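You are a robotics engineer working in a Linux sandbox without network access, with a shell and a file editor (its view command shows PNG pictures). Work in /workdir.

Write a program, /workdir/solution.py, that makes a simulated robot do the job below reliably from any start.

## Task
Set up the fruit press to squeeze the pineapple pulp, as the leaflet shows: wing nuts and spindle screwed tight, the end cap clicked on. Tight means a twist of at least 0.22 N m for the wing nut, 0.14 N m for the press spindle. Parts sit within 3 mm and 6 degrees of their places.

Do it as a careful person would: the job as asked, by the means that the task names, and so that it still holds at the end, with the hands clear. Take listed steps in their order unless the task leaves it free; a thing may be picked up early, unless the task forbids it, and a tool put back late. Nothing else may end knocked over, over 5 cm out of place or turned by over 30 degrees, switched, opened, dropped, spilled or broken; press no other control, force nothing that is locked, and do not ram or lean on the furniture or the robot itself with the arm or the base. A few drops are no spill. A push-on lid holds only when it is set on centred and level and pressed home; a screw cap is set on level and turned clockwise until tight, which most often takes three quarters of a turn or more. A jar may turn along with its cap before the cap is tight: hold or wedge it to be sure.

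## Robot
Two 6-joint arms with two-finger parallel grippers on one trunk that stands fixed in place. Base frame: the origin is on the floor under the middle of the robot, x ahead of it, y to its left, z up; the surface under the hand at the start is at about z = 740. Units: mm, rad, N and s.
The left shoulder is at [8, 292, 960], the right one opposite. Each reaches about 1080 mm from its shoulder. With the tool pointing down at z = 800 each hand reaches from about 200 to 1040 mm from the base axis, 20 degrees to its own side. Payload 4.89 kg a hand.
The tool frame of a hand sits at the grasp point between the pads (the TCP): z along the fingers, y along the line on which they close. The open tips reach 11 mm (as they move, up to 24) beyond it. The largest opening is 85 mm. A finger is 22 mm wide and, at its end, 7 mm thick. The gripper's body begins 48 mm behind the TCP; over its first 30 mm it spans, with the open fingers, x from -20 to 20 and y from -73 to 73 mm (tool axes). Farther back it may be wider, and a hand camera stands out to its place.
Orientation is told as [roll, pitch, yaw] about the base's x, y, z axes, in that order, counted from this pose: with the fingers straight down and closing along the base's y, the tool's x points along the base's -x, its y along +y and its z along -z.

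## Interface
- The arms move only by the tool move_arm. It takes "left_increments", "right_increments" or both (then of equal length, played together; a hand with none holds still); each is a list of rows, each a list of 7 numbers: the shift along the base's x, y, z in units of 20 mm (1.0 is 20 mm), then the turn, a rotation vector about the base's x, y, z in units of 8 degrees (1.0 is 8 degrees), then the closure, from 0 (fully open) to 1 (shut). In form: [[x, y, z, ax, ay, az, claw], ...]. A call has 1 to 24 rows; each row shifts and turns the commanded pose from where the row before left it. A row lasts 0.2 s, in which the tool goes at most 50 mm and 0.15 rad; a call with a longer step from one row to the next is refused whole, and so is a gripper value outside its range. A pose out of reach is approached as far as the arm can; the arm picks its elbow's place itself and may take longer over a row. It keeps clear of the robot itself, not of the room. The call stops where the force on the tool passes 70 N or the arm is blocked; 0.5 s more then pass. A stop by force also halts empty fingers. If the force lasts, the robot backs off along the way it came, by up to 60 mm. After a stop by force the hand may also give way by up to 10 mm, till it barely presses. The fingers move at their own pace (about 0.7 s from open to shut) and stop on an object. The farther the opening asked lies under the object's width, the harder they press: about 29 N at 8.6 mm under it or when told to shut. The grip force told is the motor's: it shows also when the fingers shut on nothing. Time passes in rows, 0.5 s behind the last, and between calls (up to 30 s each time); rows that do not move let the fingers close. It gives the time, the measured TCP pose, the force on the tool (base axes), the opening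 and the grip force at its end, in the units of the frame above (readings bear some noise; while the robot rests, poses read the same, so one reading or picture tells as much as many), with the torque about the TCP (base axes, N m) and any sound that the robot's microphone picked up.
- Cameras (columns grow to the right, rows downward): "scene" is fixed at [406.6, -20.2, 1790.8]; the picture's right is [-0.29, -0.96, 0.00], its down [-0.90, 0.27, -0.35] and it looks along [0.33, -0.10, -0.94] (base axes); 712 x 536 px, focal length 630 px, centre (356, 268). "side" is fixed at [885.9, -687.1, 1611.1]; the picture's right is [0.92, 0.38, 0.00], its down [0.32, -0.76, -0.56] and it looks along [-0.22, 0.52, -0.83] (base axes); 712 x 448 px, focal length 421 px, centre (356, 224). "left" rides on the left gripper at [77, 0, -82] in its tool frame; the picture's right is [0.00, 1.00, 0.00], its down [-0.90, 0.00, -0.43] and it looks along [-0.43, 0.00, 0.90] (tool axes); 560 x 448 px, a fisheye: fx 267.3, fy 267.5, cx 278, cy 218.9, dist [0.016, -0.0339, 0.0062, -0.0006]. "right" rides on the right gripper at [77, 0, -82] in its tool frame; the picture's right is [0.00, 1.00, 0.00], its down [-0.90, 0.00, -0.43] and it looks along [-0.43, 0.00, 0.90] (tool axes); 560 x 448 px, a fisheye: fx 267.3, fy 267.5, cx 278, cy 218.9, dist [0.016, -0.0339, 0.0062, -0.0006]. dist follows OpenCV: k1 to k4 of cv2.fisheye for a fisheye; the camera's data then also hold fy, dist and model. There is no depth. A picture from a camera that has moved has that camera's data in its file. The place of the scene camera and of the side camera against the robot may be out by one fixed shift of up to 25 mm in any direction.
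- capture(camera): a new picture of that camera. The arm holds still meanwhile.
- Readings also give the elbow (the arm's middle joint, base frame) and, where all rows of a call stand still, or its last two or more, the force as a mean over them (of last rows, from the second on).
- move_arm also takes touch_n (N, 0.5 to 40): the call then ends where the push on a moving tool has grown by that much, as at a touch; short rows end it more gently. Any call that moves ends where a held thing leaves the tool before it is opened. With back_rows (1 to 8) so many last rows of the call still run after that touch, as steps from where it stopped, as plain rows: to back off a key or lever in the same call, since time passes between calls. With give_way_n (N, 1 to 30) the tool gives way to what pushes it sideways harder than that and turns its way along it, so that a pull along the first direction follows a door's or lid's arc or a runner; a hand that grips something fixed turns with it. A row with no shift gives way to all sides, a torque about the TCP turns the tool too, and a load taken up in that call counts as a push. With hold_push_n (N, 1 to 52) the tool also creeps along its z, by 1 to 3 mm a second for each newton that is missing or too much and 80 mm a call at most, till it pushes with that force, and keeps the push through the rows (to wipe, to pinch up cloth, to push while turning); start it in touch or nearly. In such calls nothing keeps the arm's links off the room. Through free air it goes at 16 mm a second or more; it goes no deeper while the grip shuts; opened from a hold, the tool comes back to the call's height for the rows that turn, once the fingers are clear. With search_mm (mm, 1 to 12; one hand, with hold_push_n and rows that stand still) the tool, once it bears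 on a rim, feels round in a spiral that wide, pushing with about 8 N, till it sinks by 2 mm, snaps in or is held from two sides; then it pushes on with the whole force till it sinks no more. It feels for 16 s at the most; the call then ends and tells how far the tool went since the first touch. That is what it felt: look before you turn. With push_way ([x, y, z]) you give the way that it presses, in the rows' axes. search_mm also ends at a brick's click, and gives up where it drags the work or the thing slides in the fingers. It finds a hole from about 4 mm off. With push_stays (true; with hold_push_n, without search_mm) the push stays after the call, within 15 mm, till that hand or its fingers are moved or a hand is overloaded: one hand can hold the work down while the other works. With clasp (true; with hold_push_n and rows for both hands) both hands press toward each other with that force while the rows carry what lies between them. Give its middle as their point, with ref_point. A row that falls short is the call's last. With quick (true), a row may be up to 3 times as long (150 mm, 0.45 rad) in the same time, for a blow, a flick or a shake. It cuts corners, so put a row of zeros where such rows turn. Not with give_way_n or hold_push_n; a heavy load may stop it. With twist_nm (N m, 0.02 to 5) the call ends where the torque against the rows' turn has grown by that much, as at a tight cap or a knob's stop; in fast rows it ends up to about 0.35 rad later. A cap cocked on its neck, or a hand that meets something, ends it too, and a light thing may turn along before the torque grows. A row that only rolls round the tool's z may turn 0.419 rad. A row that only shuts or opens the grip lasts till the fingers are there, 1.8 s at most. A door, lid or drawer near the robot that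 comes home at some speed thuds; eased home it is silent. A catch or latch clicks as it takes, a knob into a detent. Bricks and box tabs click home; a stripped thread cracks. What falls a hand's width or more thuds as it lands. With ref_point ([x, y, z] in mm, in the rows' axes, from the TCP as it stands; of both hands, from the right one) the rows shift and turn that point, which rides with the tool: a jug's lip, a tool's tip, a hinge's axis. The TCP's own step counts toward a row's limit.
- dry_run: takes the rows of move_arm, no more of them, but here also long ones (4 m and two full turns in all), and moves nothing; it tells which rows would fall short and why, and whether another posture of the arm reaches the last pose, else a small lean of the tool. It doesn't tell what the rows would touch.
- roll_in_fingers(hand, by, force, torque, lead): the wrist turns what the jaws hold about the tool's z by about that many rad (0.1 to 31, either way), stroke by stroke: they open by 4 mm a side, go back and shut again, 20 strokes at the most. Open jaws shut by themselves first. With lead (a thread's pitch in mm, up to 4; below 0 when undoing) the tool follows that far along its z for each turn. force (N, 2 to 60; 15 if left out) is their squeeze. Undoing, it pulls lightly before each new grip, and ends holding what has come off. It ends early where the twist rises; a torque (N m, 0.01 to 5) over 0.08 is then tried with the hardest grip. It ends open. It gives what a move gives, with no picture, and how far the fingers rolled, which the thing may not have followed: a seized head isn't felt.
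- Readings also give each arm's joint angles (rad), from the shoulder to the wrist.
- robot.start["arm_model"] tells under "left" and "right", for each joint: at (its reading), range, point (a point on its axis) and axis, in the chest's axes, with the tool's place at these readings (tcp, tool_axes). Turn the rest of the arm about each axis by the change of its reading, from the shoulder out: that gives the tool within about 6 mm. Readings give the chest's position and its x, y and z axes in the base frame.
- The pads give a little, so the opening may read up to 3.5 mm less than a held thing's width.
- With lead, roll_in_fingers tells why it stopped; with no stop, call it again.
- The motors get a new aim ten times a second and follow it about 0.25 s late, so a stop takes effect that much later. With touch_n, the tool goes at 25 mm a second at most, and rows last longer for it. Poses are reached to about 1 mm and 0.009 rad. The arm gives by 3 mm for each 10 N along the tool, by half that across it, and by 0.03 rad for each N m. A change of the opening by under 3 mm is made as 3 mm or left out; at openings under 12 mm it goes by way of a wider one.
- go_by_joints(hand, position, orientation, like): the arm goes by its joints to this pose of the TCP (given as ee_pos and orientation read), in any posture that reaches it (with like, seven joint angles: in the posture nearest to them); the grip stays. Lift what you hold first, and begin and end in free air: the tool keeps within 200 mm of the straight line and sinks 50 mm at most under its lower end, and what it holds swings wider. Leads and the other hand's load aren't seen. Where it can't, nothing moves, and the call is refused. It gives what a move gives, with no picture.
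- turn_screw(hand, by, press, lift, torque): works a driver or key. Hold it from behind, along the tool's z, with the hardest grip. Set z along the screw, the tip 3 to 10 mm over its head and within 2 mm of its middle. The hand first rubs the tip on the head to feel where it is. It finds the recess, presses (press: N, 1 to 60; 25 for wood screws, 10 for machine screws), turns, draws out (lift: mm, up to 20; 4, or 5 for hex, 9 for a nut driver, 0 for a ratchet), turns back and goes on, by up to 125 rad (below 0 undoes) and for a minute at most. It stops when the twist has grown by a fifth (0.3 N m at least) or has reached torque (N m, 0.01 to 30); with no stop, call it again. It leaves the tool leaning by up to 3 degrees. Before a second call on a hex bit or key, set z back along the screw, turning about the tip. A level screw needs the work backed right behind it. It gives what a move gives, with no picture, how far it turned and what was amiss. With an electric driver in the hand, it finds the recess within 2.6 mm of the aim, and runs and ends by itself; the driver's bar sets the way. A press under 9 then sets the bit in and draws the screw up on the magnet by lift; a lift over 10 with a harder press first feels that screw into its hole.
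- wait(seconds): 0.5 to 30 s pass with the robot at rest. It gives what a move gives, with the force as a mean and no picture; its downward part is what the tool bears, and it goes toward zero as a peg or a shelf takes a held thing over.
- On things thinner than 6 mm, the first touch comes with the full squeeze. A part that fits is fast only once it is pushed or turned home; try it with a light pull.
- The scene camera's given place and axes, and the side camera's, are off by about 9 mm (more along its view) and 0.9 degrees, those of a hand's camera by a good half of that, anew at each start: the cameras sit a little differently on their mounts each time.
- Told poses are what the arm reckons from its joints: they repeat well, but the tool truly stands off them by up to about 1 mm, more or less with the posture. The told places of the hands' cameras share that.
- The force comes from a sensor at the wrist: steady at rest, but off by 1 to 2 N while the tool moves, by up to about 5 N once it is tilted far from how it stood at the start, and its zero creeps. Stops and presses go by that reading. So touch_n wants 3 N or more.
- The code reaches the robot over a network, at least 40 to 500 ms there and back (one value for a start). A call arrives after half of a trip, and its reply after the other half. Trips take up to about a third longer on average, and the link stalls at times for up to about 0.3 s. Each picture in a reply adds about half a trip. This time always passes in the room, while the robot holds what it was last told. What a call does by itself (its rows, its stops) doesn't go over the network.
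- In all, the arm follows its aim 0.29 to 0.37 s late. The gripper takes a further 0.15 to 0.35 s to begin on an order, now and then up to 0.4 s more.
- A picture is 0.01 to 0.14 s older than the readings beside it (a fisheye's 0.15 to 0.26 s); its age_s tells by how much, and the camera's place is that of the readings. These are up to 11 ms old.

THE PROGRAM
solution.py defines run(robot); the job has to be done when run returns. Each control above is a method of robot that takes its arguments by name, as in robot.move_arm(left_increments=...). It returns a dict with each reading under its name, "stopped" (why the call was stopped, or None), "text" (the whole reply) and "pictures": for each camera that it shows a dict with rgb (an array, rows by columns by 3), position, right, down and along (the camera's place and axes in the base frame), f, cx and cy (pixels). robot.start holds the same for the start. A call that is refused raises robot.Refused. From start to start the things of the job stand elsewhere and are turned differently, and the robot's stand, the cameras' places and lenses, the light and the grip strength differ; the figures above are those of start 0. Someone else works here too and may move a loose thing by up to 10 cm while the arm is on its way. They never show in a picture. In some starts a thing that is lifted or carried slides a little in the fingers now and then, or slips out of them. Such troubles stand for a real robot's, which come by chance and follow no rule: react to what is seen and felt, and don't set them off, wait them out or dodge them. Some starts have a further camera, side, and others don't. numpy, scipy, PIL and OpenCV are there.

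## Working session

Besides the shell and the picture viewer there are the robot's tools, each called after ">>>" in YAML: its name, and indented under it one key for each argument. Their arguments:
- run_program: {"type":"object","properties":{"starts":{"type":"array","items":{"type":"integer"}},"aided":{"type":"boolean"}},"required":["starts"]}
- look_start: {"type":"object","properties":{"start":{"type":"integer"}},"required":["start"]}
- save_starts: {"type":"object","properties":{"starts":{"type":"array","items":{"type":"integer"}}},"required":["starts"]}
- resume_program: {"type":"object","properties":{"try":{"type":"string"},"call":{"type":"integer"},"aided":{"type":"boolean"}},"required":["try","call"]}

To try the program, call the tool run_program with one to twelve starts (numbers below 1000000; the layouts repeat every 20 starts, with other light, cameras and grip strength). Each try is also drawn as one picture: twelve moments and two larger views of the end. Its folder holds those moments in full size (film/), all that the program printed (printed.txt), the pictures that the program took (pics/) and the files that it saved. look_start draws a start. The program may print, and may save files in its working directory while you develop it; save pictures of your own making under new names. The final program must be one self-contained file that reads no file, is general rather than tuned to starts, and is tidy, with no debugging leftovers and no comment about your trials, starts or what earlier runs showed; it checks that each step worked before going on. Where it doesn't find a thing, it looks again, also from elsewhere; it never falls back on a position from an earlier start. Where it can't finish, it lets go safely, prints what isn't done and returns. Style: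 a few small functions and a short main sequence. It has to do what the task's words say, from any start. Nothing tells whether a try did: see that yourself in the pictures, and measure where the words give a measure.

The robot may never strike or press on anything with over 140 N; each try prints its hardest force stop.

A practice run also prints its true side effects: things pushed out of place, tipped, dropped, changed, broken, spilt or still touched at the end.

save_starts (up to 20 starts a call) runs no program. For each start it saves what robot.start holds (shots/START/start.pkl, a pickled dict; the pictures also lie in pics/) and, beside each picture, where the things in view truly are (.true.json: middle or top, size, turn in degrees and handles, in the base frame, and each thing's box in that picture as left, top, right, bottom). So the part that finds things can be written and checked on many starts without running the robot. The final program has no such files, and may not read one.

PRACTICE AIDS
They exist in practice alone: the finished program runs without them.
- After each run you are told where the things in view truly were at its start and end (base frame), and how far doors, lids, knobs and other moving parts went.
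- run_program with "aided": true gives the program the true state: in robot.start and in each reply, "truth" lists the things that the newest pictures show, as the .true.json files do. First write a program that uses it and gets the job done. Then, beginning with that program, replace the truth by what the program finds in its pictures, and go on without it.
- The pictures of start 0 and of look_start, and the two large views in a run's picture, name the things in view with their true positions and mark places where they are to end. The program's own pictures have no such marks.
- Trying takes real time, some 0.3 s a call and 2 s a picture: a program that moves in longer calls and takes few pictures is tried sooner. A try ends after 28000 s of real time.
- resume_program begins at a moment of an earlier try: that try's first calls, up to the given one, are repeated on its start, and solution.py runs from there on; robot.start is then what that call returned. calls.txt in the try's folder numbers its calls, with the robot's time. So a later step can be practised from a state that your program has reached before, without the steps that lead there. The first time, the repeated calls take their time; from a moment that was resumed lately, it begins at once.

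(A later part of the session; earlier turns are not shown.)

```bash
cd /workdir && cat src/e_plan.py src/f_bench.py
```

```text
# ---------------------------------------------------------------- choosing a grasp

def hand_balls(opening):
    """Balls (x, y, z, radius) that cover the gripper and its camera."""
    y, z = opening / 2, -fingertip(opening)
    finger = [(4, y + 6, z + 7, 7), (-4, y + 6, z + 7, 7), (0, y + 6, z + 24, 11),
              (0, y + 20, z + 55, 15), (0, 54, 72, 18), (0, 15, 70, 22)]
    mirrored = [(bx, -by, bz, r) for bx, by, bz, r in finger]
    return np.array(finger + mirrored + [(40, 0, 98, 24), (0, 0, 128, 44), (-81, 0, 96, 23)])


def beside(blocks, q):
    """The blocks that stand beside a part at q, and neither under it nor on its axis."""
    return blocks[(blocks[:, 8] > q[2] + 3) & (np.hypot(*(blocks[:, :2] - q[:2]).T) > 6)]


def gaps(hand, q, balls, blocks):
    """Free distance from each ball of the hand and the arm's end to the nearest block."""
    wrist, forearm = hand.joints(q)
    back = (hand.shoulder - forearm) / np.linalg.norm(hand.shoulder - forearm)
    arm = [wrist, (wrist + forearm) / 2, forearm, forearm + 100 * back, forearm + 200 * back]
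    x, y, z = np.vstack([carried(q, balls[:, :3]), arm]).T[:, :, None]
    distance = np.hypot(np.maximum(outside(blocks, x, y), 0), np.maximum(z - blocks[:, 8], 0))
    return distance.min(1, initial=999) - np.r_[balls[:, 3], [55] * len(arm)]


def awkwardness(hand, q, rise, balls, blocks):
    """Cost of coming straight down to q from rise above it."""
    twist = abs(q[5] - hand.heading(q))
    cost = twist / 90 + 1000 * (twist > 160) + max(0, 22 - hand.slack(q + pose(z=rise))) ** 2 / 10
    if cost < 1000:
        for via in hand.way_up(q, 1040)[:4]:
            cost += (np.maximum(0, 14 - gaps(hand, via, balls, blocks)) ** 2).sum() / 40
    return cost


def grasp(grip, spot, lean):
    """The hand's pose in the part's frame."""
    sin, cos = np.sin(np.radians(lean)), np.cos(np.radians(lean))
    beyond = (grip.height - grip.floor - 11 * abs(sin)) / cos
    return compose(pose(spot[0], spot[1], grip.height, 0, -lean, spot[2]), pose(z=fingertip(grip.width) - beyond))


def stroke(step, lean):
    """How far one stroke turns a screwed part. A leaning hand keeps its reach only over a short one."""
    return 0 if not step.thread else 90 if lean else step.part.period or 300


def swung(q, centre, angle):
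    """The pose q, turned about the upright line through centre."""
    return np.r_[carried(pose(*centre[:3], yaw=angle), q[:3] - centre[:3]), q[3:5], q[5] + angle]


def grasp_options(hand, lean, step, start, seat, blocks):
    """Yields the cost, the hand's pose on the part, and the part's final yaw for each way to do the step."""
    part, balls = step.part, hand_balls(step.part.grip.gap)
    any_yaw = part.period == 0 or step.thread
    at_start, at_seat = beside(blocks, start), beside(blocks, seat)
    grasps = [grasp(part.grip, spot, lean) for spot in part.grip.spots]
    picks = sorted(((awkwardness(hand, hand.unwound(compose(start, g)), 45, balls, at_start), i)
                    for i, g in enumerate(grasps)))
    for cost, i in picks[:1 if any_yaw else None]:
        for yaw in seat[5] + np.arange(0, 360, 15 if any_yaw else part.period):
            q = hand.unwound(compose(np.r_[seat[:5], yaw], grasps[i]))
            costs = [awkwardness(hand, q, step.lead + 8, balls, at_seat)]
            if step.thread:
                costs += [awkwardness(hand, swung(q, seat, -stroke(step, lean) * share), 12, balls, at_seat)
                          for share in (0.5, 1)]
            yield cost + max(costs), grasps[i], yaw


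def choose_grasp(hands, step, start, seat, blocks):
    """The hand, its pose on the part, and the part's final yaw. The hand leans only to gain reach or room."""
    best = (np.inf,)
    for lean in (0, 8, -8, 15, -15, 22, -22, 28, -28):
        toll = 4 + abs(lean) / 4 if lean else 0
        for hand in hands:
            for cost, g, yaw in grasp_options(hand, lean, step, start, seat, blocks) if toll < best[0] else ():
                crossing = 2 * (hand.side * start[1] < 0)
                best = min(best, (cost + toll + crossing, hand, g, yaw), key=lambda option: option[0])
    if best[0] > 300:
        raise Trouble(f"no hand can bring the {step.part.name} to its place")
    return best[1:]


# ---------------------------------------------------------------- what lies where

@dataclass(eq=False)
class Thing:
    part: Part
    q: np.ndarray
    fitted: bool = False


class Bench:
    """The two hands, and the things as they were last seen."""

    def __init__(self, robot):
        self.robot = robot
        self.hands = [Hand(robot, "left"), Hand(robot, "right")]
        self.things = []

    def first(self, part, fitted):
        return next(thing for thing in self.things if thing.part is part and thing.fitted == fitted)

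    def seat(self, step):
        return compose(self.first(step.support, True).q, step.seat)

    def blocks(self, but=None):
        return obstacles([(thing.part, thing.q) for thing in self.things if thing is not but])

    def headroom(self, hand):
        """Height at which the hand and its load pass over everything."""
        top = max([TABLE + 240] + [thing.q[2] + block[5] for thing in self.things for block in thing.part.blocks
                                   if thing is not hand.load])
        return max(TABLE + 300, top + 12 + (28 if hand.load is None else max(28, -hand.hold[2])))

    def travel(self, hand, goal):
        """Takes the hand to the goal, with the other one out of the way."""
        for other in self.hands:
            if other is not hand:
                self.park(other)
        hand.travel(goal, self.headroom(hand))

    def park(self, hand):
        spot = pose(430, 480 * hand.side, TABLE + 340)
        if apart(hand.pose, spot) > 10:
            hand.travel(spot, self.headroom(hand))

    def look(self, hand):
        view = hand.look()
        view.blocks = self.blocks(hand.load)
        return view

    def look_from(self, hand, q):
        self.travel(hand, hand.raised(q, self.headroom(hand)))
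        return self.look(hand)

    def look_around(self, hand, place, offset=25):
        """Views of a place from three sides."""
        turns = hand.heading(place) + np.array([-120, 0, 120])
        return [self.look_from(hand, compose(pose(*place[:2], yaw=turn), pose(x=offset))) for turn in turns]

    def scan(self, hand, yaw=0):
        """Views of the hand's half of the table."""
        return [self.look_from(hand, pose(x, y * hand.side, yaw=yaw * hand.side))
                for x, y in ((540, 400), (790, 400), (790, 120), (540, 120))]

    def find_frame(self, hand):
        """Finds the frame and calibrates the hand's camera on it. Gives its pose and all views taken."""
        for yaw in (0, -70, 70):
            views = self.scan(hand, yaw)
            _, rough = search(views, FRAME, pose(700, 0, TABLE), (300, 330), 4, np.arange(0, 360, 3))[0]
            close = self.look_around(hand, rough)
            frame = calibrate(hand, close + [view for view in views if apart(view.q, rough) < 330], rough)
            if locate(close, FRAME, frame, 3, 1, least=0.5) is not None:
                return frame, views + close
        raise Trouble("the frame is not to be seen")

    def survey(self):
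        (_, views), (frame, more) = (self.find_frame(hand) for hand in self.hands)
        self.things = [Thing(FRAME, frame, True)]
        missing, views = [GLASS, PAN, SAUCER, SLEEVE, PISTON, BAR, BOARD, BLOCK, WHEEL], views + more
        for yaw in (-70, 70, None):
            for part in list(missing):
                q = locate(views, part, pose(690, -50, TABLE), (350, 620), least=0.47)
                if q is not None:
                    missing.remove(part)
                    self.things += [Thing(part, q)] + [Thing(held, compose(q, at)) for held, at in part.holds]
            if not missing or yaw is None:
                break
            views = [view for hand in self.hands for view in self.scan(hand, yaw)]
        if missing:
            raise Trouble("not to be seen: " + ", ".join(part.name for part in missing))

    def find_again(self, hand, thing):
        """Looks for a thing that is not where it was: near by at first, then all over the table."""
        others = [other.q for other in self.things if other is not thing and other.part.grip and not other.fitted]
        for wide in (False, True):
            views = [v for h in self.hands for v in self.scan(h, -70)] if wide else self.look_around(hand, thing.q)
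            for z in dict.fromkeys([thing.q[2], TABLE]):
                near, spread = (pose(690, -50, z), (350, 620)) if wide else (pose(*thing.q[:2], z), 140)
                q = locate(views, thing.part, near, spread, avoid=others)
                if q is not None:
                    thing.q = q
                    return
        raise Trouble(f"the {thing.part.name} is not to be seen")

    def remeasure(self, views, support):
        """Updates the frame, what is fitted to it, and the support. Tells whether the frame was seen."""
        frame = self.first(FRAME, True)
        q = locate(views, FRAME, frame.q, 8, 3, least=0.5)
        if q is None:
            q = locate(views, FRAME, frame.q, 130, 40, least=0.5)
        if q is None:
            return False
        shift = compose(q, inverse(frame.q))
        for thing in self.things:
            if thing.fitted:
                thing.q = compose(shift, thing.q)
        if support is not FRAME:
            thing = self.first(support, True)
            q, share = refine(views, support.edges, thing.q, (1, 1, 0, 0, 0, 0.5 * (support.period > 0)), (2, 1.5))
            if share > 0.5 and apart(q, thing.q) < 2:
                thing.q = q
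        return True
```

```bash
cd /workdir && cat src/g_steps.py; cat dev/x_log.py
```

```text
# ---------------------------------------------------------------- doing a step

def pick(bench, step, thing):
    """Takes hold of the thing and lifts it. Gives the hand and the yaw that the thing is to end with."""
    grip = step.part.grip
    for _ in range(4):
        hand, on_part, yaw = choose_grasp(bench.hands, step, thing.q, bench.seat(step), bench.blocks(thing))
        hand.asked = grip.gap
        goal = hand.unwound(compose(thing.q, on_part))
        bench.travel(hand, hand.raised(goal, goal[2] + 58))
        q = locate([bench.look(hand)], step.part, thing.q, 8, 6, least=0.55)
        if q is not None:
            break
        bench.find_again(hand, thing)
    else:
        raise Trouble(f"the {step.part.name} is not clear to see")
    thing.q, goal = q, hand.unwound(compose(q, on_part))
    hand.go(goal + pose(z=34))
    hand.move(goal, step=5, touch_n=6)
    if hand.pose[2] > goal[2] + 2:
        hand.back_off(40)
        raise Lost(hand, f"the fingers met something on the way to the {step.part.name}")
    if abs(hand.grip(max(0, grip.width - grip.squeeze)) - grip.width) > min(4, grip.width - 1.2):
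        hand.grip(grip.gap)
        hand.back_off(58)
        raise Lost(hand, f"the fingers missed the {step.part.name}")
    hand.take(thing, np.r_[compose(inverse(hand.pose), q)[0], inverse(on_part)[1:]])
    measure_hold(hand, bench.look(hand))
    hand.move(goal + pose(z=12), goal + pose(z=40), step=12, rest=0)
    return hand, yaw


def measure_hold(hand, view):
    """Sees how the load sits in the fingers, and masks it out of the view."""
    part = hand.load.part
    pads = pose(z=8 - fingertip(part.grip.width))
    edges = moved(part.edges, compose(inverse(pads), hand.hold))
    leeway = (3, 1, 3, 5, 5, 3) if part is PAN else (2, 0, 2, 0, 4, 0)
    q, share = refine([view], edges, compose(view.q, pads), leeway, (8, 4, 2.5, 1.5, 1.5))
    if share > 0.6 and part is PAN:
        hand.hold = compose(compose(inverse(view.q), q), compose(inverse(pads), hand.hold))
    at = compose(view.q, hand.hold)
    x, y, a, b, r, top = part.blocks[0]
    rim = ring(1, 0)[:, :3]
    foot = np.sign(rim) * (a, b, 0) + rim * r + (x, y, 0)
    view.hide(carried(at, np.vstack([foot, foot + (0, 0, top)])))
    view.hide(view.outline(moved(part.edges, at)))


def aim(bench, hand, step, yaw):
    """Brings the load over its seat, looking on the way. Gives the hand's pose that seats it."""
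    def goal():
        seat = bench.seat(step)
        free = step.part.period == 0 or step.thread
        turn = yaw if free else seat[5] + step.part.period * round((yaw - seat[5]) / step.part.period)
        return hand.unwound(compose(np.r_[seat[:5], turn], inverse(hand.hold)))

    views = []
    for x, y in ((30, 45), (30, -45), (80, 0), (-20, 0)):
        views.append(bench.look_from(hand, hand.unwound(compose(goal(), pose(x, y)))))
        hand.check_load()
        measure_hold(hand, views[-1])
        if len(views) > 1 and bench.remeasure(views, step.support):
            break
    else:
        raise Trouble("the frame is not clear to see")
    bench.travel(hand, hand.raised(goal(), goal()[2] + step.lead + 20))
    hand.check_load()
    measure_hold(hand, bench.look(hand))
    return goal()


def lower(hand, goal, step):
    """Lets the load down till it sits, or till it meets its thread. Tells whether it got there."""
    hand.go(goal + pose(z=step.lead + 12), step=6)
    hand.move(goal - pose(z=9), step=3, touch_n=4)
    if hand.pose[2] > goal[2] + step.thread + step.short:
        hand.play([], rest=3, hold_push_n=8, search_mm=4, push_way=DOWN)
    return hand.pose[2] < goal[2] + step.thread + max(step.short, min(7, step.lead - step.thread - 8))


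def twist(hand, axis):
    """Torque on the tool about the upright line through axis."""
    return hand.read("moment")[2] + np.cross(hand.pose[:3] - axis[:3], hand.read("ft_force"))[2] / 1000


def turn_about(hand, q, angle, sink=0.0, **options):
    """Turns the hand, which is at about q, round the axis of its load."""
    rows = int(np.ceil(abs(angle) / (8 if leans(q) else 20)))
    axis = compose(q, hand.hold)
    return hand.play([swung(q, axis, angle * i / rows) - pose(z=sink * i / rows) for i in range(rows + 1)], **options)


def turn_down(hand, step, q, angle, **options):
    """One stroke down the thread, from the pose q. Tells whether the part got tight in it."""
    axis = compose(q, hand.hold)
    idle, end = twist(hand, axis), hand.pose[5] - angle
    while (left := hand.pose[5] - end) > 6:
        here = swung(q, axis, left - angle)
        if not turn_about(hand, here, -left, step.pitch * left / 360, twist_nm=0.45 * step.torque, **options):
            break
        for count in range(12):
            turn_about(hand, here, -2.5, rest=2)
            if twist(hand, axis) - idle > step.torque:
                return True
            if count >= 5 and twist(hand, axis) - idle < 0.25 * step.torque or hand.pose[5] < end - 14:
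                break
    return False


def screw(hand, step, goal):
    """Turns the held part down its thread, stroke by stroke, and tightens it."""
    grip, angle = step.part.grip, stroke(step, leans(goal))
    q, drop = goal, step.pitch * angle / 360
    for count in range(1, int((step.thread + 3 * step.pitch) / drop)):
        start = hand.pose
        if turn_down(hand, step, q, angle, **({} if count > 1 else dict(hold_push_n=4, push_way=DOWN))):
            return
        end = hand.pose
        axis = compose(start, hand.hold) / 2 + compose(end, hand.hold) / 2
        q = swung(q + pose(*(axis - compose(q, hand.hold))[:2]), axis, end[5] + angle - q[5])
        q[2] = max(goal[2], min(end[2], goal[2] + step.thread - count * drop))
        hand.grip(58 if step.part is NUT else grip.gap)
        turn_about(hand, swung(q, axis, -angle), angle)
        hand.move(q, rest=0)
        hand.grip((42 if step.part is NUT and count * angle % 180 else grip.width) - grip.squeeze)
    raise Trouble(f"the {step.part.name} does not get tight")


def press(hand, goal):
    """Presses the cap home with the shut fingertips, till it snaps."""
    top = compose(goal, hand.hold)[:3] + (0, 0, CAP.blocks[0][5])
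    corner = np.array([-9 * np.sign(goal[4]) * leans(goal), 0, -fingertip(0)])
    over = goal + pose(*top - carried(goal, corner))
    hand.go(over + pose(z=14))
    hand.grip(0)
    hand.move(over - pose(z=6), step=2, touch_n=4)
    for force in (20, 35, 52):
        if "snap" not in hand.heard:
            hand.play([], rest=15, hold_push_n=force, push_way=DOWN)
    hand.back_off(20)
    hand.grip(CAP.grip.gap)
    if "snap" not in hand.heard:
        raise Trouble("the cap did not click")


def confirm(bench, hand, step, thing):
    """Looks from two places whether the thing sits where it belongs."""
    views = [bench.look(hand), bench.look_from(hand, hand.unwound(compose(hand.pose, pose(70, 30))))]
    bench.remeasure(views, step.support)
    seat = bench.seat(step)
    q = locate(views, step.part, np.r_[seat[:3], 0, 0, thing.q[5]], 8, 8, least=0.4)
    if q is None:
        raise Trouble(f"the {step.part.name} is not seen in its place")
    thing.q = q
    refine(views, step.part.edges, q, (1, 1, 2, 2, 2, step.part.period > 0))
    askew = abs(wrap(q[5] - seat[5], step.part.period)) if step.part in (PAN, BAR) else 0
    if apart(q, seat) > 2.8 or askew > 4:
        raise Trouble(f"the {step.part.name} is {apart(q, seat):.1f} mm and {askew:.0f} degrees off its place")
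    thing.fitted = True


def fit(bench, step, thing):
    hand, yaw = pick(bench, step, thing)
    for _ in range(3):
        goal = aim(bench, hand, step, yaw)
        if lower(hand, goal, step):
            break
        hand.back_off(step.lead + 10)
    else:
        raise Trouble(f"the {step.part.name} does not go into its place")
    if step.thread:
        screw(hand, step, goal)
    hand.release(min(85, (42 if step.part is NUT else step.part.grip.width) + 10))
    if step.part is CAP:
        press(hand, goal)
    hand.back_off(55)
    confirm(bench, hand, step, thing)


def do_step(bench, step):
    thing = bench.first(step.part, False)
    for _ in range(4):
        try:
            return fit(bench, step, thing)
        except Lost as why:
            print(f"Trying again: {why}.")
            why.hand.grip(85)
            why.hand.back_off(40)
            thing.q = np.r_[thing.q[:2], TABLE, 0, 0, 0] if apart(thing.q, why.hand.pose) > 100 else thing.q
            bench.find_again(why.hand, thing)
    raise Trouble(f"the {step.part.name} is lost")


def run(robot):
    bench, todo = Bench(robot), list(STEPS)
    try:
        bench.survey()
        while todo:
            do_step(bench, todo[0])
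            print(f"The {todo.pop(0).part.name} is in place.")
        for hand in bench.hands:
            bench.park(hand)
    except (Trouble, robot.Refused) as why:
        print(f"Stopped: {why}. Not done: {', '.join(step.part.name for step in todo)}.")


# ================= development logging
import pickle,traceback,builtins,os
_LOG=open('log.txt','w');_ST=dict(n=0,truth=[],t=0,pic=0,bench=None)
def log(*a): builtins.print(*a,file=_LOG,flush=True)
def _f(q,n=1): return '['+' '.join(f'{v:.{n}f}' for v in np.atleast_1d(q))+']'
_TN={'frame':'press frame','glass':'juice glass','pan':'juice pan','sleeve':'perforated sleeve','pulp':'pineapple pulp bundle','piston':'wooden piston','crossbar':'crossbar','washer':'thick washer','wheel':'hand wheel','wing nut':'wing nut','spindle':'press spindle','cap':'end cap','board':'parts board','saucer':'small saucer','block':'spindle block'}
def _true(part,q):
    T=[t for t in _ST['truth'] if t['name']==_TN[part.name]]
    if not T: return ''
    t=min(T,key=lambda t:apart(np.array(t['centre']),q));p=pose(*t['centre'][:2],t['foot_top_z'][0],yaw=t['yaw'])
    p=compose(p,pose(y=33 if part is FRAME else 16 if part is PAN else 0))
    return f" TRUE{_f(p[[0,1,2,5]])} top{t['foot_top_z'][1]} tilt{t['tilt']}"
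class _Robot:
    def __init__(s,r): s.r=r;s.start=r.start;s.Refused=r.Refused
    def capture(s,**k):
        r=s.r.capture(**k);_ST['n']+=1;_ST['truth']=r.get('truth',[]);_ST['pic']=_ST['n'];log(f"#{_ST['n']} capture {k['camera']}");return r
    def move_arm(s,**k):
        r=s.r.move_arm(**k);_ST['n']+=1;n='left' if 'left_increments' in k else 'right';rows=np.array(k[n+'_increments']);_ST['t']=r['t']
        extra=[l.replace('the commanded pose now lies on the row\'s line, as far along as the tool got','') for l in r['text'].split('\n') if not l.startswith(('left','right','chest','t:'))]
        log(f"#{_ST['n']} t{r['t']} {n[0].upper()} {len(rows)}r d{_f(rows[:,:3].sum(0)*20)} a{_f(rows[:,3:6].sum(0)*8)}",*[f'{a}={b if np.ndim(b) else round(b,2)}' for a,b in k.items() if 'incr' not in a and a!='push_way'],f"-> {_f(r[n+'_ee_pos'])}{_f(np.degrees(r[n+'_orientation']))} F{_f(r[n+'_ft_force'])} M{_f(r[n+'_moment'],2)} w{r[n+'_opening']} g{r[n+'_finger_force']}",*extra)
        if 'left the tool' in r['text'] and '_drops' not in globals():
            s.r.wait(seconds=3);_ST['n']+=1;s.capture(camera='scene')
            for t in _ST['truth']: log('   DROPTRUTH',t['name'],t['centre'],t['foot_top_z'],'tilt',t['tilt'],'yaw',t['yaw'])
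        return r
def _draw(v,E,name,label):
    uv=v.project(v.outline(E));c=np.clip(np.round((uv.min(0)+uv.max(0))/2),50,500);half=float(np.clip(np.ptp(uv,axis=0).max()/2+14,45,230));z=200/half
    rgb=v.picture['rgb'][...,::-1].copy();rgb[v.free==0]=rgb[v.free==0]//4*3+np.uint8([50,0,0])
    M=np.array([[z,0,200-z*c[0]],[0,z,200-z*c[1]]]);im=cv2.warpAffine(rgb,M,(400,400),flags=cv2.INTER_CUBIC)
    uv=uv[trace(v,E,1.5)[2]]
    for p in np.clip(uv@M[:,:2].T+M[:,2],-999,999): cv2.circle(im,tuple(int(x) for x in np.round(p*8)),7,(255,0,255),-1,cv2.LINE_AA,3)
    cv2.putText(im,label,(2,14),0,.5,(255,255,0),1,cv2.LINE_AA);cv2.imwrite(name,im)
_refine=refine
def refine(views,edges,q,leeway,*a):
    r=_refine(views,edges,q,leeway,*a)
    if leeway[2:4]==(2,2): log(f'   free fit {_f(r[0])} {r[1]:.2f}')
    elif leeway[:3]==(1,1,0): log(f'   support {_f(r[0][[0,1,2,5]])} moved{_f(r[0][:2]-q[:2])} {r[1]:.2f}')
    elif leeway[:3]==(2,2,1): log(f'   pads {_f(compose(inverse(q),r[0])[:3])} {r[1]:.2f}')
    _ST['share']=r[1];_ST.setdefault('shares',[]).append(round(float(r[1]),2));_ST['last']=r;return r
_locate=locate
def locate(views,part,near,spread,*a,**k):
    _ST['shares']=[];q=_locate(views,part,near,spread,*a,**k)
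    log(f"   locate {part.name} in {len(views)} spread {spread} shares {_f(_ST['shares'],2)}",'NONE' if q is None else f'{_f(q[[0,1,2,5]])} moved{_f(np.r_[q[:2]-near[:2],wrap(q[5]-near[5])]) if np.max(spread)<200 else ""}',_true(part,near if q is None else q) if len(views)<4 else '')
    if len(views)<=2: _draw(views[-1],moved(part.edges,near if q is None else q),f"o_{_ST['pic']:03d}_{part.name[:4]}.jpg",f"{_ST['pic']} {part.name} {_ST['shares']}")
    return q
_mh=measure_hold
def measure_hold(hand,view,*a):
    h=hand.hold.copy();free=view.free.copy();part=hand.load.part
    pickle.dump(dict(part=part.name,hold=h,q=view.q,w=float(hand.read('opening')),arm=hand.name,mount=hand.mount,pic={k:v for k,v in view.picture.items() if k!='rgb'},png=cv2.imencode('.png',view.picture['rgb'])[1],truth=_ST['truth'],things=[(t.part.name,t.q,t.fitted) for t in _ST['bench'].things]),open(f"h_{_ST['pic']:03d}.pkl",'wb'))
    try: return _mh(hand,view,*a)
    finally:
        at=compose(view.q,hand.hold);log(f"   hold {part.name} share {_ST['share']:.2f} {_f(hand.hold)} change {_f(np.r_[hand.hold[:3]-h[:3],wrap(hand.hold[3:]-h[3:])])} at{_f(at)}",_true(part,at))
        free,view.free=view.free,free;_draw(view,moved(part.edges,at),f"o_{_ST['pic']:03d}_held.jpg",f"{_ST['pic']} held {_ST['share']:.2f}");view.free=free
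_cg=choose_grasp
def choose_grasp(*a):
    r=_cg(*a);log(f"== {a[1].part.name}: {r[0].name} grasp{_f(r[1])} yaw {r[2]:.0f}");return r
_lower=lower
def lower(hand,goal,step):
    log(f"   lower {step.part.name} goal{_f(goal)} seat{_f(_ST['bench'].seat(step))}");r=_lower(hand,goal,step);log(f"   lowered {step.part.name} {r} off{_f(hand.pose-goal)}");return r
_cal=calibrate
def calibrate(hand,*a):
    r=_cal(hand,*a);log(f'   mount {hand.name} {_f(hand.mount,2)} frame{_f(r)}');return r
_binit=Bench.__init__
def _init(s,r): _binit(s,r);_ST['bench']=s
Bench.__init__=_init
def print(*a):
    log('PRINT',*a)
    if 'is in place' not in a[0]: builtins.print(f"t{_ST['t']} #{_ST['n']}",*a)
_run=run
def run(robot):
    try: _run(_Robot(robot))
    except Exception: log(traceback.format_exc());builtins.print(traceback.format_exc()[-600:])
```

```bash
cd /workdir && cat dev/sol.py dev/data.py dev/v4.py dev/v5.py dev/hd.py; cat dev/s.sh dev/m.sh; ls runs | tr '\n' ' '
```

```text
import glob
exec(''.join(open(f).read() for f in sorted(glob.glob('/workdir/src/[a-z]_*.py'))))
NAMES={'press frame':FRAME,'juice glass':GLASS,'juice pan':PAN,'perforated sleeve':SLEEVE,'pineapple pulp bundle':PULP,'wooden piston':PISTON,'crossbar':BAR,'thick washer':WASHER,'hand wheel':WHEEL,'wing nut':NUT,'press spindle':SPINDLE,'end cap':CAP,'parts board':BOARD}
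def from_truth(T):
    out=[]
    for t in T:
        if t['name'] not in NAMES: continue
        p=NAMES[t['name']];q=pose(*t['centre'][:2],t['foot_top_z'][0],yaw=t['yaw'])
        if p is FRAME: q=compose(q,pose(y=33))
        if p is PAN: q=compose(q,pose(y=16))
        out.append((p,q))
    return out
class Fake: start={}
from sol import *
import pickle,functools
from mont import mont
@functools.lru_cache(3)
def data(s):
    D=pickle.load(open(glob.glob(f'/workdir/runs/01[01]_start{s}/data.pkl')[0],'rb'))
    for d in D: d['pic']['rgb']=cv2.imdecode(d['pic']['png'],1)
    return D
def hands(): return {n:Hand(Fake,n) for n in('left','right')}
def views(D,H,f): return [View(d['pic'],H[d['arm']],d['q'],d['w']) for d in D if f(d)]
def alltruth(ds):
    T=[]
    for d in ds:
        for p,q in from_truth(d['truth']):
            T=[t for t in T if not(t[0] is p and(p not in(WASHER,NUT) or apart(t[1],q)<20))]+[(p,q)]
    return T
def draw(v,E,size=400,half=None,mask=False,dots=True,label=''):
    uv=v.project(v.outline(E));c=np.round((uv.min(0)+uv.max(0))/2)
    half=half or np.ptp(uv,axis=0).max()/2+10;z=size/2/half
    rgb=v.picture['rgb'][...,::-1].copy()
    if mask: rgb[v.free==0]=rgb[v.free==0]//2+np.uint8([100,0,0])
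    M=np.array([[z,0,size/2-z*c[0]],[0,z,size/2-z*c[1]]]);im=cv2.warpAffine(rgb,M,(size,size),flags=cv2.INTER_CUBIC)
    if dots:
        for p in uv@M[:,:2].T+M[:,2]: cv2.circle(im,tuple(int(x) for x in np.round(p*8)),8,(255,0,255),-1,cv2.LINE_AA,3)
    cv2.putText(im,label,(2,14),0,.5,(255,0,0),1,cv2.LINE_AA)
    return im
from data import *
import sys,time
from multiprocessing import Pool
M=pickle.load(open('mounts_best.pkl','rb'))
def one(s):
    cv2.setNumThreads(1)
    D=data(s);H=hands();o=f'{s:2d}';t0=time.time()
    for n,h in H.items(): h.mount=M[s][n]
    ds=[d for d in D if d['tag'] in('survey','calib')];V=views(ds,H,lambda d:1);T=alltruth(ds)
    for part,tp in[(GLASS,GLASS),(PAN,PAN),(SAUCER,PULP),(SLEEVE,SLEEVE),(PISTON,PISTON),(BAR,BAR),(BOARD,BOARD),(BLOCK,SPINDLE),(WHEEL,WHEEL)]:
        c=search(V,part,pose(690,-50,TABLE),(330,600),2,count=4);q=[q for p,q in T if p is tp]
        if not q: q=[q for p,q in alltruth(D) if p is tp]
        ok=[apart(x,q[0])<8 and abs(wrap(x[5]-q[0][5],part.period or 1))<8 for _,x in c]
        o+=f' {part.name[:3]} '+(f'{c[0][0]:.2f}/{c[1][0]:.2f}' if ok[0] else 'XXX'+str([f'{a:.2f}'+'*'*int(k) for (a,_),k in zip(c,ok)]))
    return o+f' {time.time()-t0:.0f}s'
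if __name__=='__main__':
    for o in Pool(2).imap(one,range(20)): print(o,flush=True)
from data import *
import sys,time
from multiprocessing import Pool
M=pickle.load(open('mounts_best.pkl','rb'))
PARTS=[GLASS,PAN,PULP,SLEEVE,PISTON,BAR,WASHER,NUT,CAP,SPINDLE,WHEEL]
def one(s):
    cv2.setNumThreads(1)
    D=data(s);H=hands();out=[]
    for n,h in H.items(): h.mount=M[s][n]
    for part in PARTS:
        for tag in('high','hover','other'):
            ds=[d for d in D if d['tag']==tag+' '+part.name]
            if not ds: continue
            V=views(ds,H,lambda d:1);T=[q for p,q in from_truth(ds[0]['truth']) if p is part]
            if not T: continue
            q=min(T,key=lambda q:apart(q,ds[0]['q']))
            c=search(V,part,q+pose(.3,.4),(100,100),1.5 if tag=='high' else 1,count=4)
            r=[(sc,*refine(V,part.edges,x,np.array([3,3,0,0,0,4*(part.period>0)]))) for sc,x in c]
            good=[x for x in r if apart(x[1],q)<3 and abs(wrap(x[1][5]-q[5],part.period or 1))<10];bad=[x for x in r if all(apart(x[1],t)>3 for t in T)]
            out.append((s,part.name,tag,good[0] if good else None,max([x[0] for x in bad]),max([x[2] for x in bad]),max([x[2]+x[0] for x in bad]),q,ds[0]['q']))
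    return out
if __name__=='__main__':
    R=sum(Pool(2).map(one,range(20)),[]);pickle.dump(R,open('v5.pkl','wb'))
    for part in PARTS:
        for tag in('high','hover','other'):
            r=[x for x in R if x[1:3]==(part.name,tag)];g=[x for x in r if x[3]]
            f=lambda a:' '.join(f'{v:.2f}' for v in a)
            print(f'{part.name:9s}{tag:6s} miss{[x[0] for x in r if not x[3]]} score',f(np.sort([x[3][0] for x in g])[[0,1,len(g)//2]]),'/',f(np.sort([x[4] for x in r])[[-1,-2,len(r)//2]]),' share',f(np.sort([x[3][2] for x in g])[[0,1,len(g)//2]]),'/',f(np.sort([x[5] for x in r])[[-1,-2,len(r)//2]]),' margin',f(np.sort([x[3][0]+x[3][2]-x[6] for x in g])[:3]))
        e=[]
        for s in range(20):
            r={x[2]:x for x in R if x[:2]==(s,part.name) and x[3]}
            if 'hover' in r and 'other' in r and apart(r['hover'][7],r['other'][7])<1: e.append((r['hover'][3][1]-r['other'][3][1])[:3]@axes(pose(yaw=r['hover'][8][5]))/2)
        e=np.array(e);print('    half diff fwd/side mean',e.mean(0)[:2].round(2),'sd',e.std(0)[:2].round(2),'max',abs(e).max(0)[:2].round(2))
from data import *
PARTS={p.name:p for p in NAMES.values()}
TN={p.name:n for n,p in NAMES.items()}
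class H: pass
def held(run,names=None):
    out=[]
    for f in sorted(glob.glob(f'/workdir/runs/{run}/h_*.pkl')):
        d=pickle.load(open(f,'rb'));d['f']=f
        if names and d['part'] not in names: continue
        d['pic']['rgb']=cv2.imdecode(d['png'],1);h=Hand(Fake,d['arm']);h.mount=d['mount'];d['hand']=h;d['P']=PARTS[d['part']]
        d['v']=View(d['pic'],h,d['q'],d['w']);d['at']=compose(d['q'],d['hold'])
        T=[(q,t) for t in d['truth'] for p,q in from_truth([t]) if p is d['P']]
        d['true'],d['T']=min(T,key=lambda x:apart(x[0],d['at'])) if T else (None,None)
        out.append(d)
    return out
#!/bin/sh
# compact log: s.sh RUN [from-line-pattern]
grep -v -E '^#[0-9]+ (t|capture)|in 1[0-9] spread|^   lower ' runs/$1/log.txt | sed -e 's/ in 1 spread / /' -e 's/ shares / /' -e 's/   locate/ L/' -e 's/ top[0-9.]* tilt/ t/' -e 's/ 740.0//g' -e 's/-0\.0\b/0/g' -e 's/\b0\.0\b/0/g'
#!/bin/sh
# compact move log: m.sh RUN 'pattern' N [occurrence]
awk -v p="$2" -v n="$3" -v k="${4:-1}" '$0~p{c++; if(c==k) on=n} on>0{print; on--}' runs/$1/log.txt | sed -e 's/stopped in row \([0-9]*\) ([a-z]* hand): the \([a-z]*\).*/STOP\1 \2/' -e 's/-0\.0\b/0/g' -e 's/\b0\.0\b/0/g' -e 's/ t[0-9.]* [LR] / /' -e 's/ d\[0 0 0\]//' -e 's/ a\[0 0 0\]//' -e 's/ -> //' | cut -c1-200
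002_start0 003_start0 004_start0 005_start0 006_start0 007_start0 008_start0 009_start0 009_start1 009_start2 009_start3 010_start0 010_start1 010_start2 010_start3 010_start4 010_start5 010_start6 010_start7 011_start10 011_start11 011_start12 011_start13 011_start14 011_start15 011_start16 011_start17 011_start18 011_start19 011_start8 011_start9 012_start0 012_start1 012_start16 012_start5 012_start9 013_start0 013_start1 013_start16 013_start2 013_start3 013_start4 013_start5 013_start9 014_start10 014_start11 014_start12 014_start13 014_start14 014_start16 014_start2 014_start4 014_start6 014_start7 014_start8 014_start9 015_start0 015_start1 015_start10 015_start13 015_start17 015_start3 015_start5 015_start7 
```

```bash
cd /workdir; cat dev/ih.py dev/ihs.py dev/x_drop.py
```

```text
from hd import *
import sys,time,collections
from multiprocessing import Pool
def spread(part): return (9,0,9,4,5,7) if part is PAN else (9,0,9,0,6*(part in (BAR,WHEEL)),0)
def job(run):
    rng=np.random.default_rng(1);out=[];blind=None
    for d in held(run):
        P=d['P'];v=d['v'];pads=pose(z=8-fingertip(P.grip.width))
        grasp=d['q'][2]<850 and d['at'][2]<765
        if grasp or blind is None or P is not PAN: blind=d['hold'].copy()
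        edges=moved(P.edges,compose(inverse(pads),blind));c=compose(v.q,pads)
        q,sh=explore([v],edges,c,spread(P));x=compose(inverse(c),q)
        q0,sh0=refine([v],edges,c,np.array(spread(P))/18,(2,1.5))
        pert=pose(*rng.choice([-4,-3,3,4],3)*(1,0,1)*rng.permutation([1,rng.random()])[[0,0,1]])
        q1,sh1=refine([v],edges,compose(q,pert),np.array(spread(P))/18,(2,1.5))
        out.append((P.name,d['f'][14:],x,sh,compose(inverse(c),q0),sh0,sh1,np.linalg.norm(q1[:3]-q[:3])))
    return out
if __name__=='__main__':
    t=time.time();runs=[r.split('/')[-1] for r in sorted(glob.glob('/workdir/runs/01[45]_start*'))]
    R=sum(Pool(2).map(job,runs),[]);pickle.dump(R,open('/tmp/ih.pkl','wb'));print(len(R),time.time()-t)
import pickle,numpy as np,collections
np.set_printoptions(precision=1,suppress=True,linewidth=200)
R=pickle.load(open('/tmp/ih.pkl','rb'));D=collections.defaultdict(list)
for r in R: D[r[0]].append(r)
for k,v in D.items():
    d=np.array([r[2] for r in v if abs(r[2][:3]).max()<2.5]);sh=np.array([r[3] for r in v]);m=np.array([r[3]-r[6] for r in v if r[7]>1.5])
    print(f'{k:9s} n{len(v)} share {np.median(sh):.2f} min {sh.min():.2f} mean',d.mean(0)[[0,2,4]],'sd',d.std(0)[[0,2,4]],f'| gain at a real slide: n{len(m)} pct',np.percentile(m,[0,5,50]).round(2).tolist())
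for r in R:
    if np.linalg.norm(r[2][:3])>1.8 and 'start14/h_0[678]' not in r[1]: print(r[0],r[1],r[2][[0,2,4,5]],f'{r[3]:.2f} stay {r[5]:.2f}',r[4][[0,2]])


# ================= development: where do parts land when they fall? (practice only)
def _pack(v,tag): return dict(tag=tag,q=v.q,arm=v.hand.name,mount=v.hand.mount.copy(),w=float(v.hand.read('opening')),pic={k:x for k,x in v.picture.items() if k!='rgb'},png=cv2.imencode('.png',v.picture['rgb'])[1],truth=_ST['truth'])
def _seat(s,step):
    if step.support is FRAME: return compose(s.first(FRAME,True).q,step.seat)
    return compose(_seat(s,next(t for t in STEPS if t.part is step.support)),step.seat)
Bench.seat=_seat
def _drops(robot):
    bench=Bench(robot);bench.survey();rng=np.random.default_rng(int(bench.things[0].q[0]*10));known={}
    things={}
    for step in STEPS: things[id(step)]=next(t for t in bench.things if t.part is step.part and t not in things.values())
    for n,step in enumerate(STEPS):
        thing=things[id(step)]
        try:
            hand,yaw=pick(bench,step,thing)
            goal=hand.unwound(compose(np.r_[bench.seat(step)[:5],yaw],inverse(hand.hold)));goal=hand.raised(hand.unwound(compose(goal,pose(30,45))),1040)
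            way=[hand.pose]+hand.way_up(hand.pose,1040)[1:]+[goal];poses=[way[0]]
            for g in way[1:]:
                d=g-poses[-1];poses+=list(np.linspace(poses[-1],g,int(np.ceil(max(np.linalg.norm(d[:3])/40,np.linalg.norm(d[3:])/8,1)))+1)[1:])
            k=int(rng.integers(0,10)) if rng.random()<.85 else int(rng.integers(0,len(poses)-1));k=min(k,len(poses)-2,21)
            rows=[]
            for i,(a,b) in enumerate(zip(poses[:k+4],poses[1:k+4])):
                t=Rotation.from_matrix(axes(b)@axes(a).T).as_rotvec(degrees=True)
                rows.append([*((b-a)[:3]/20).tolist(),*(t/8).tolist(),float(np.clip(1-(hand.asked if i<k else step.part.grip.width+5)/85,0,1))])
            hand.load=None;hand.reply=robot.move_arm(**{hand.name+'_increments':rows});hand.grip(85)
        except Trouble as why:
            log('TROUBLE',why);k=-1
            if not isinstance(why,Lost): continue
            hand=why.hand;hand.grip(85)
        at=hand.pose;robot.r.wait(seconds=2);out=[];T={}
        for v in (compose(pose(*at[:2],yaw=t),pose(x=25)) for t in hand.heading(at)+np.array([-120,0,120])):
            try: out.append(_pack(bench.look_from(hand,hand.unwound(v)),'around'))
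            except Trouble as why: log('TROUBLE',why)
        robot.capture(camera='scene');seen=[t for o in out for t in o['truth']]+_ST['truth']
        mine=[t for t in seen if t['name']==_TN[step.part.name] and all(apart(np.array(t['centre']),o.q)>6 for o in bench.things if o is not thing and o.part is step.part)]
        t=min(mine,key=lambda t:apart(np.array(t['centre']),at),default=None)
        log('DROP',step.part.name,'k',k,'hand',_f(at[:3],0),'from',_f(thing.q[:2],0),'->',t and (t['centre'],t['foot_top_z'],'tilt',t['tilt'],'yaw',t['yaw'],'dist',round(apart(np.array(t['centre']),at))))
        if t:
            c=np.array(t['centre']);thing.q=pose(*c[:2],t['foot_top_z'][0],yaw=t['yaw'])
            if step.part is PAN: thing.q=compose(thing.q,pose(y=16))
            top=max([c[2]+40]+[b[8] for b,g in zip(bench.blocks(),outside(bench.blocks(),c[0],c[1])) if g<130])
            for turn in hand.heading(c)+np.array([-50,50]) if c[2]>700 else ():
                try: bench.travel(hand,hand.raised(pose(*c[:2],yaw=turn),top+50));out.append(_pack(bench.look(hand),'close'))
                except Trouble as why: log('TROUBLE',why)
        pickle.dump(dict(part=step.part.name,at=at,true=t,views=out,things=[(t.part.name,t.q,t.fitted) for t in bench.things if t is not thing]),open(f'd_{n:02d}.pkl','wb'))
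    for hand in bench.hands: bench.park(hand)
def run(robot):
    try: _drops(_Robot(robot))
    except Exception: log(traceback.format_exc());builtins.print(traceback.format_exc()[-600:])
```

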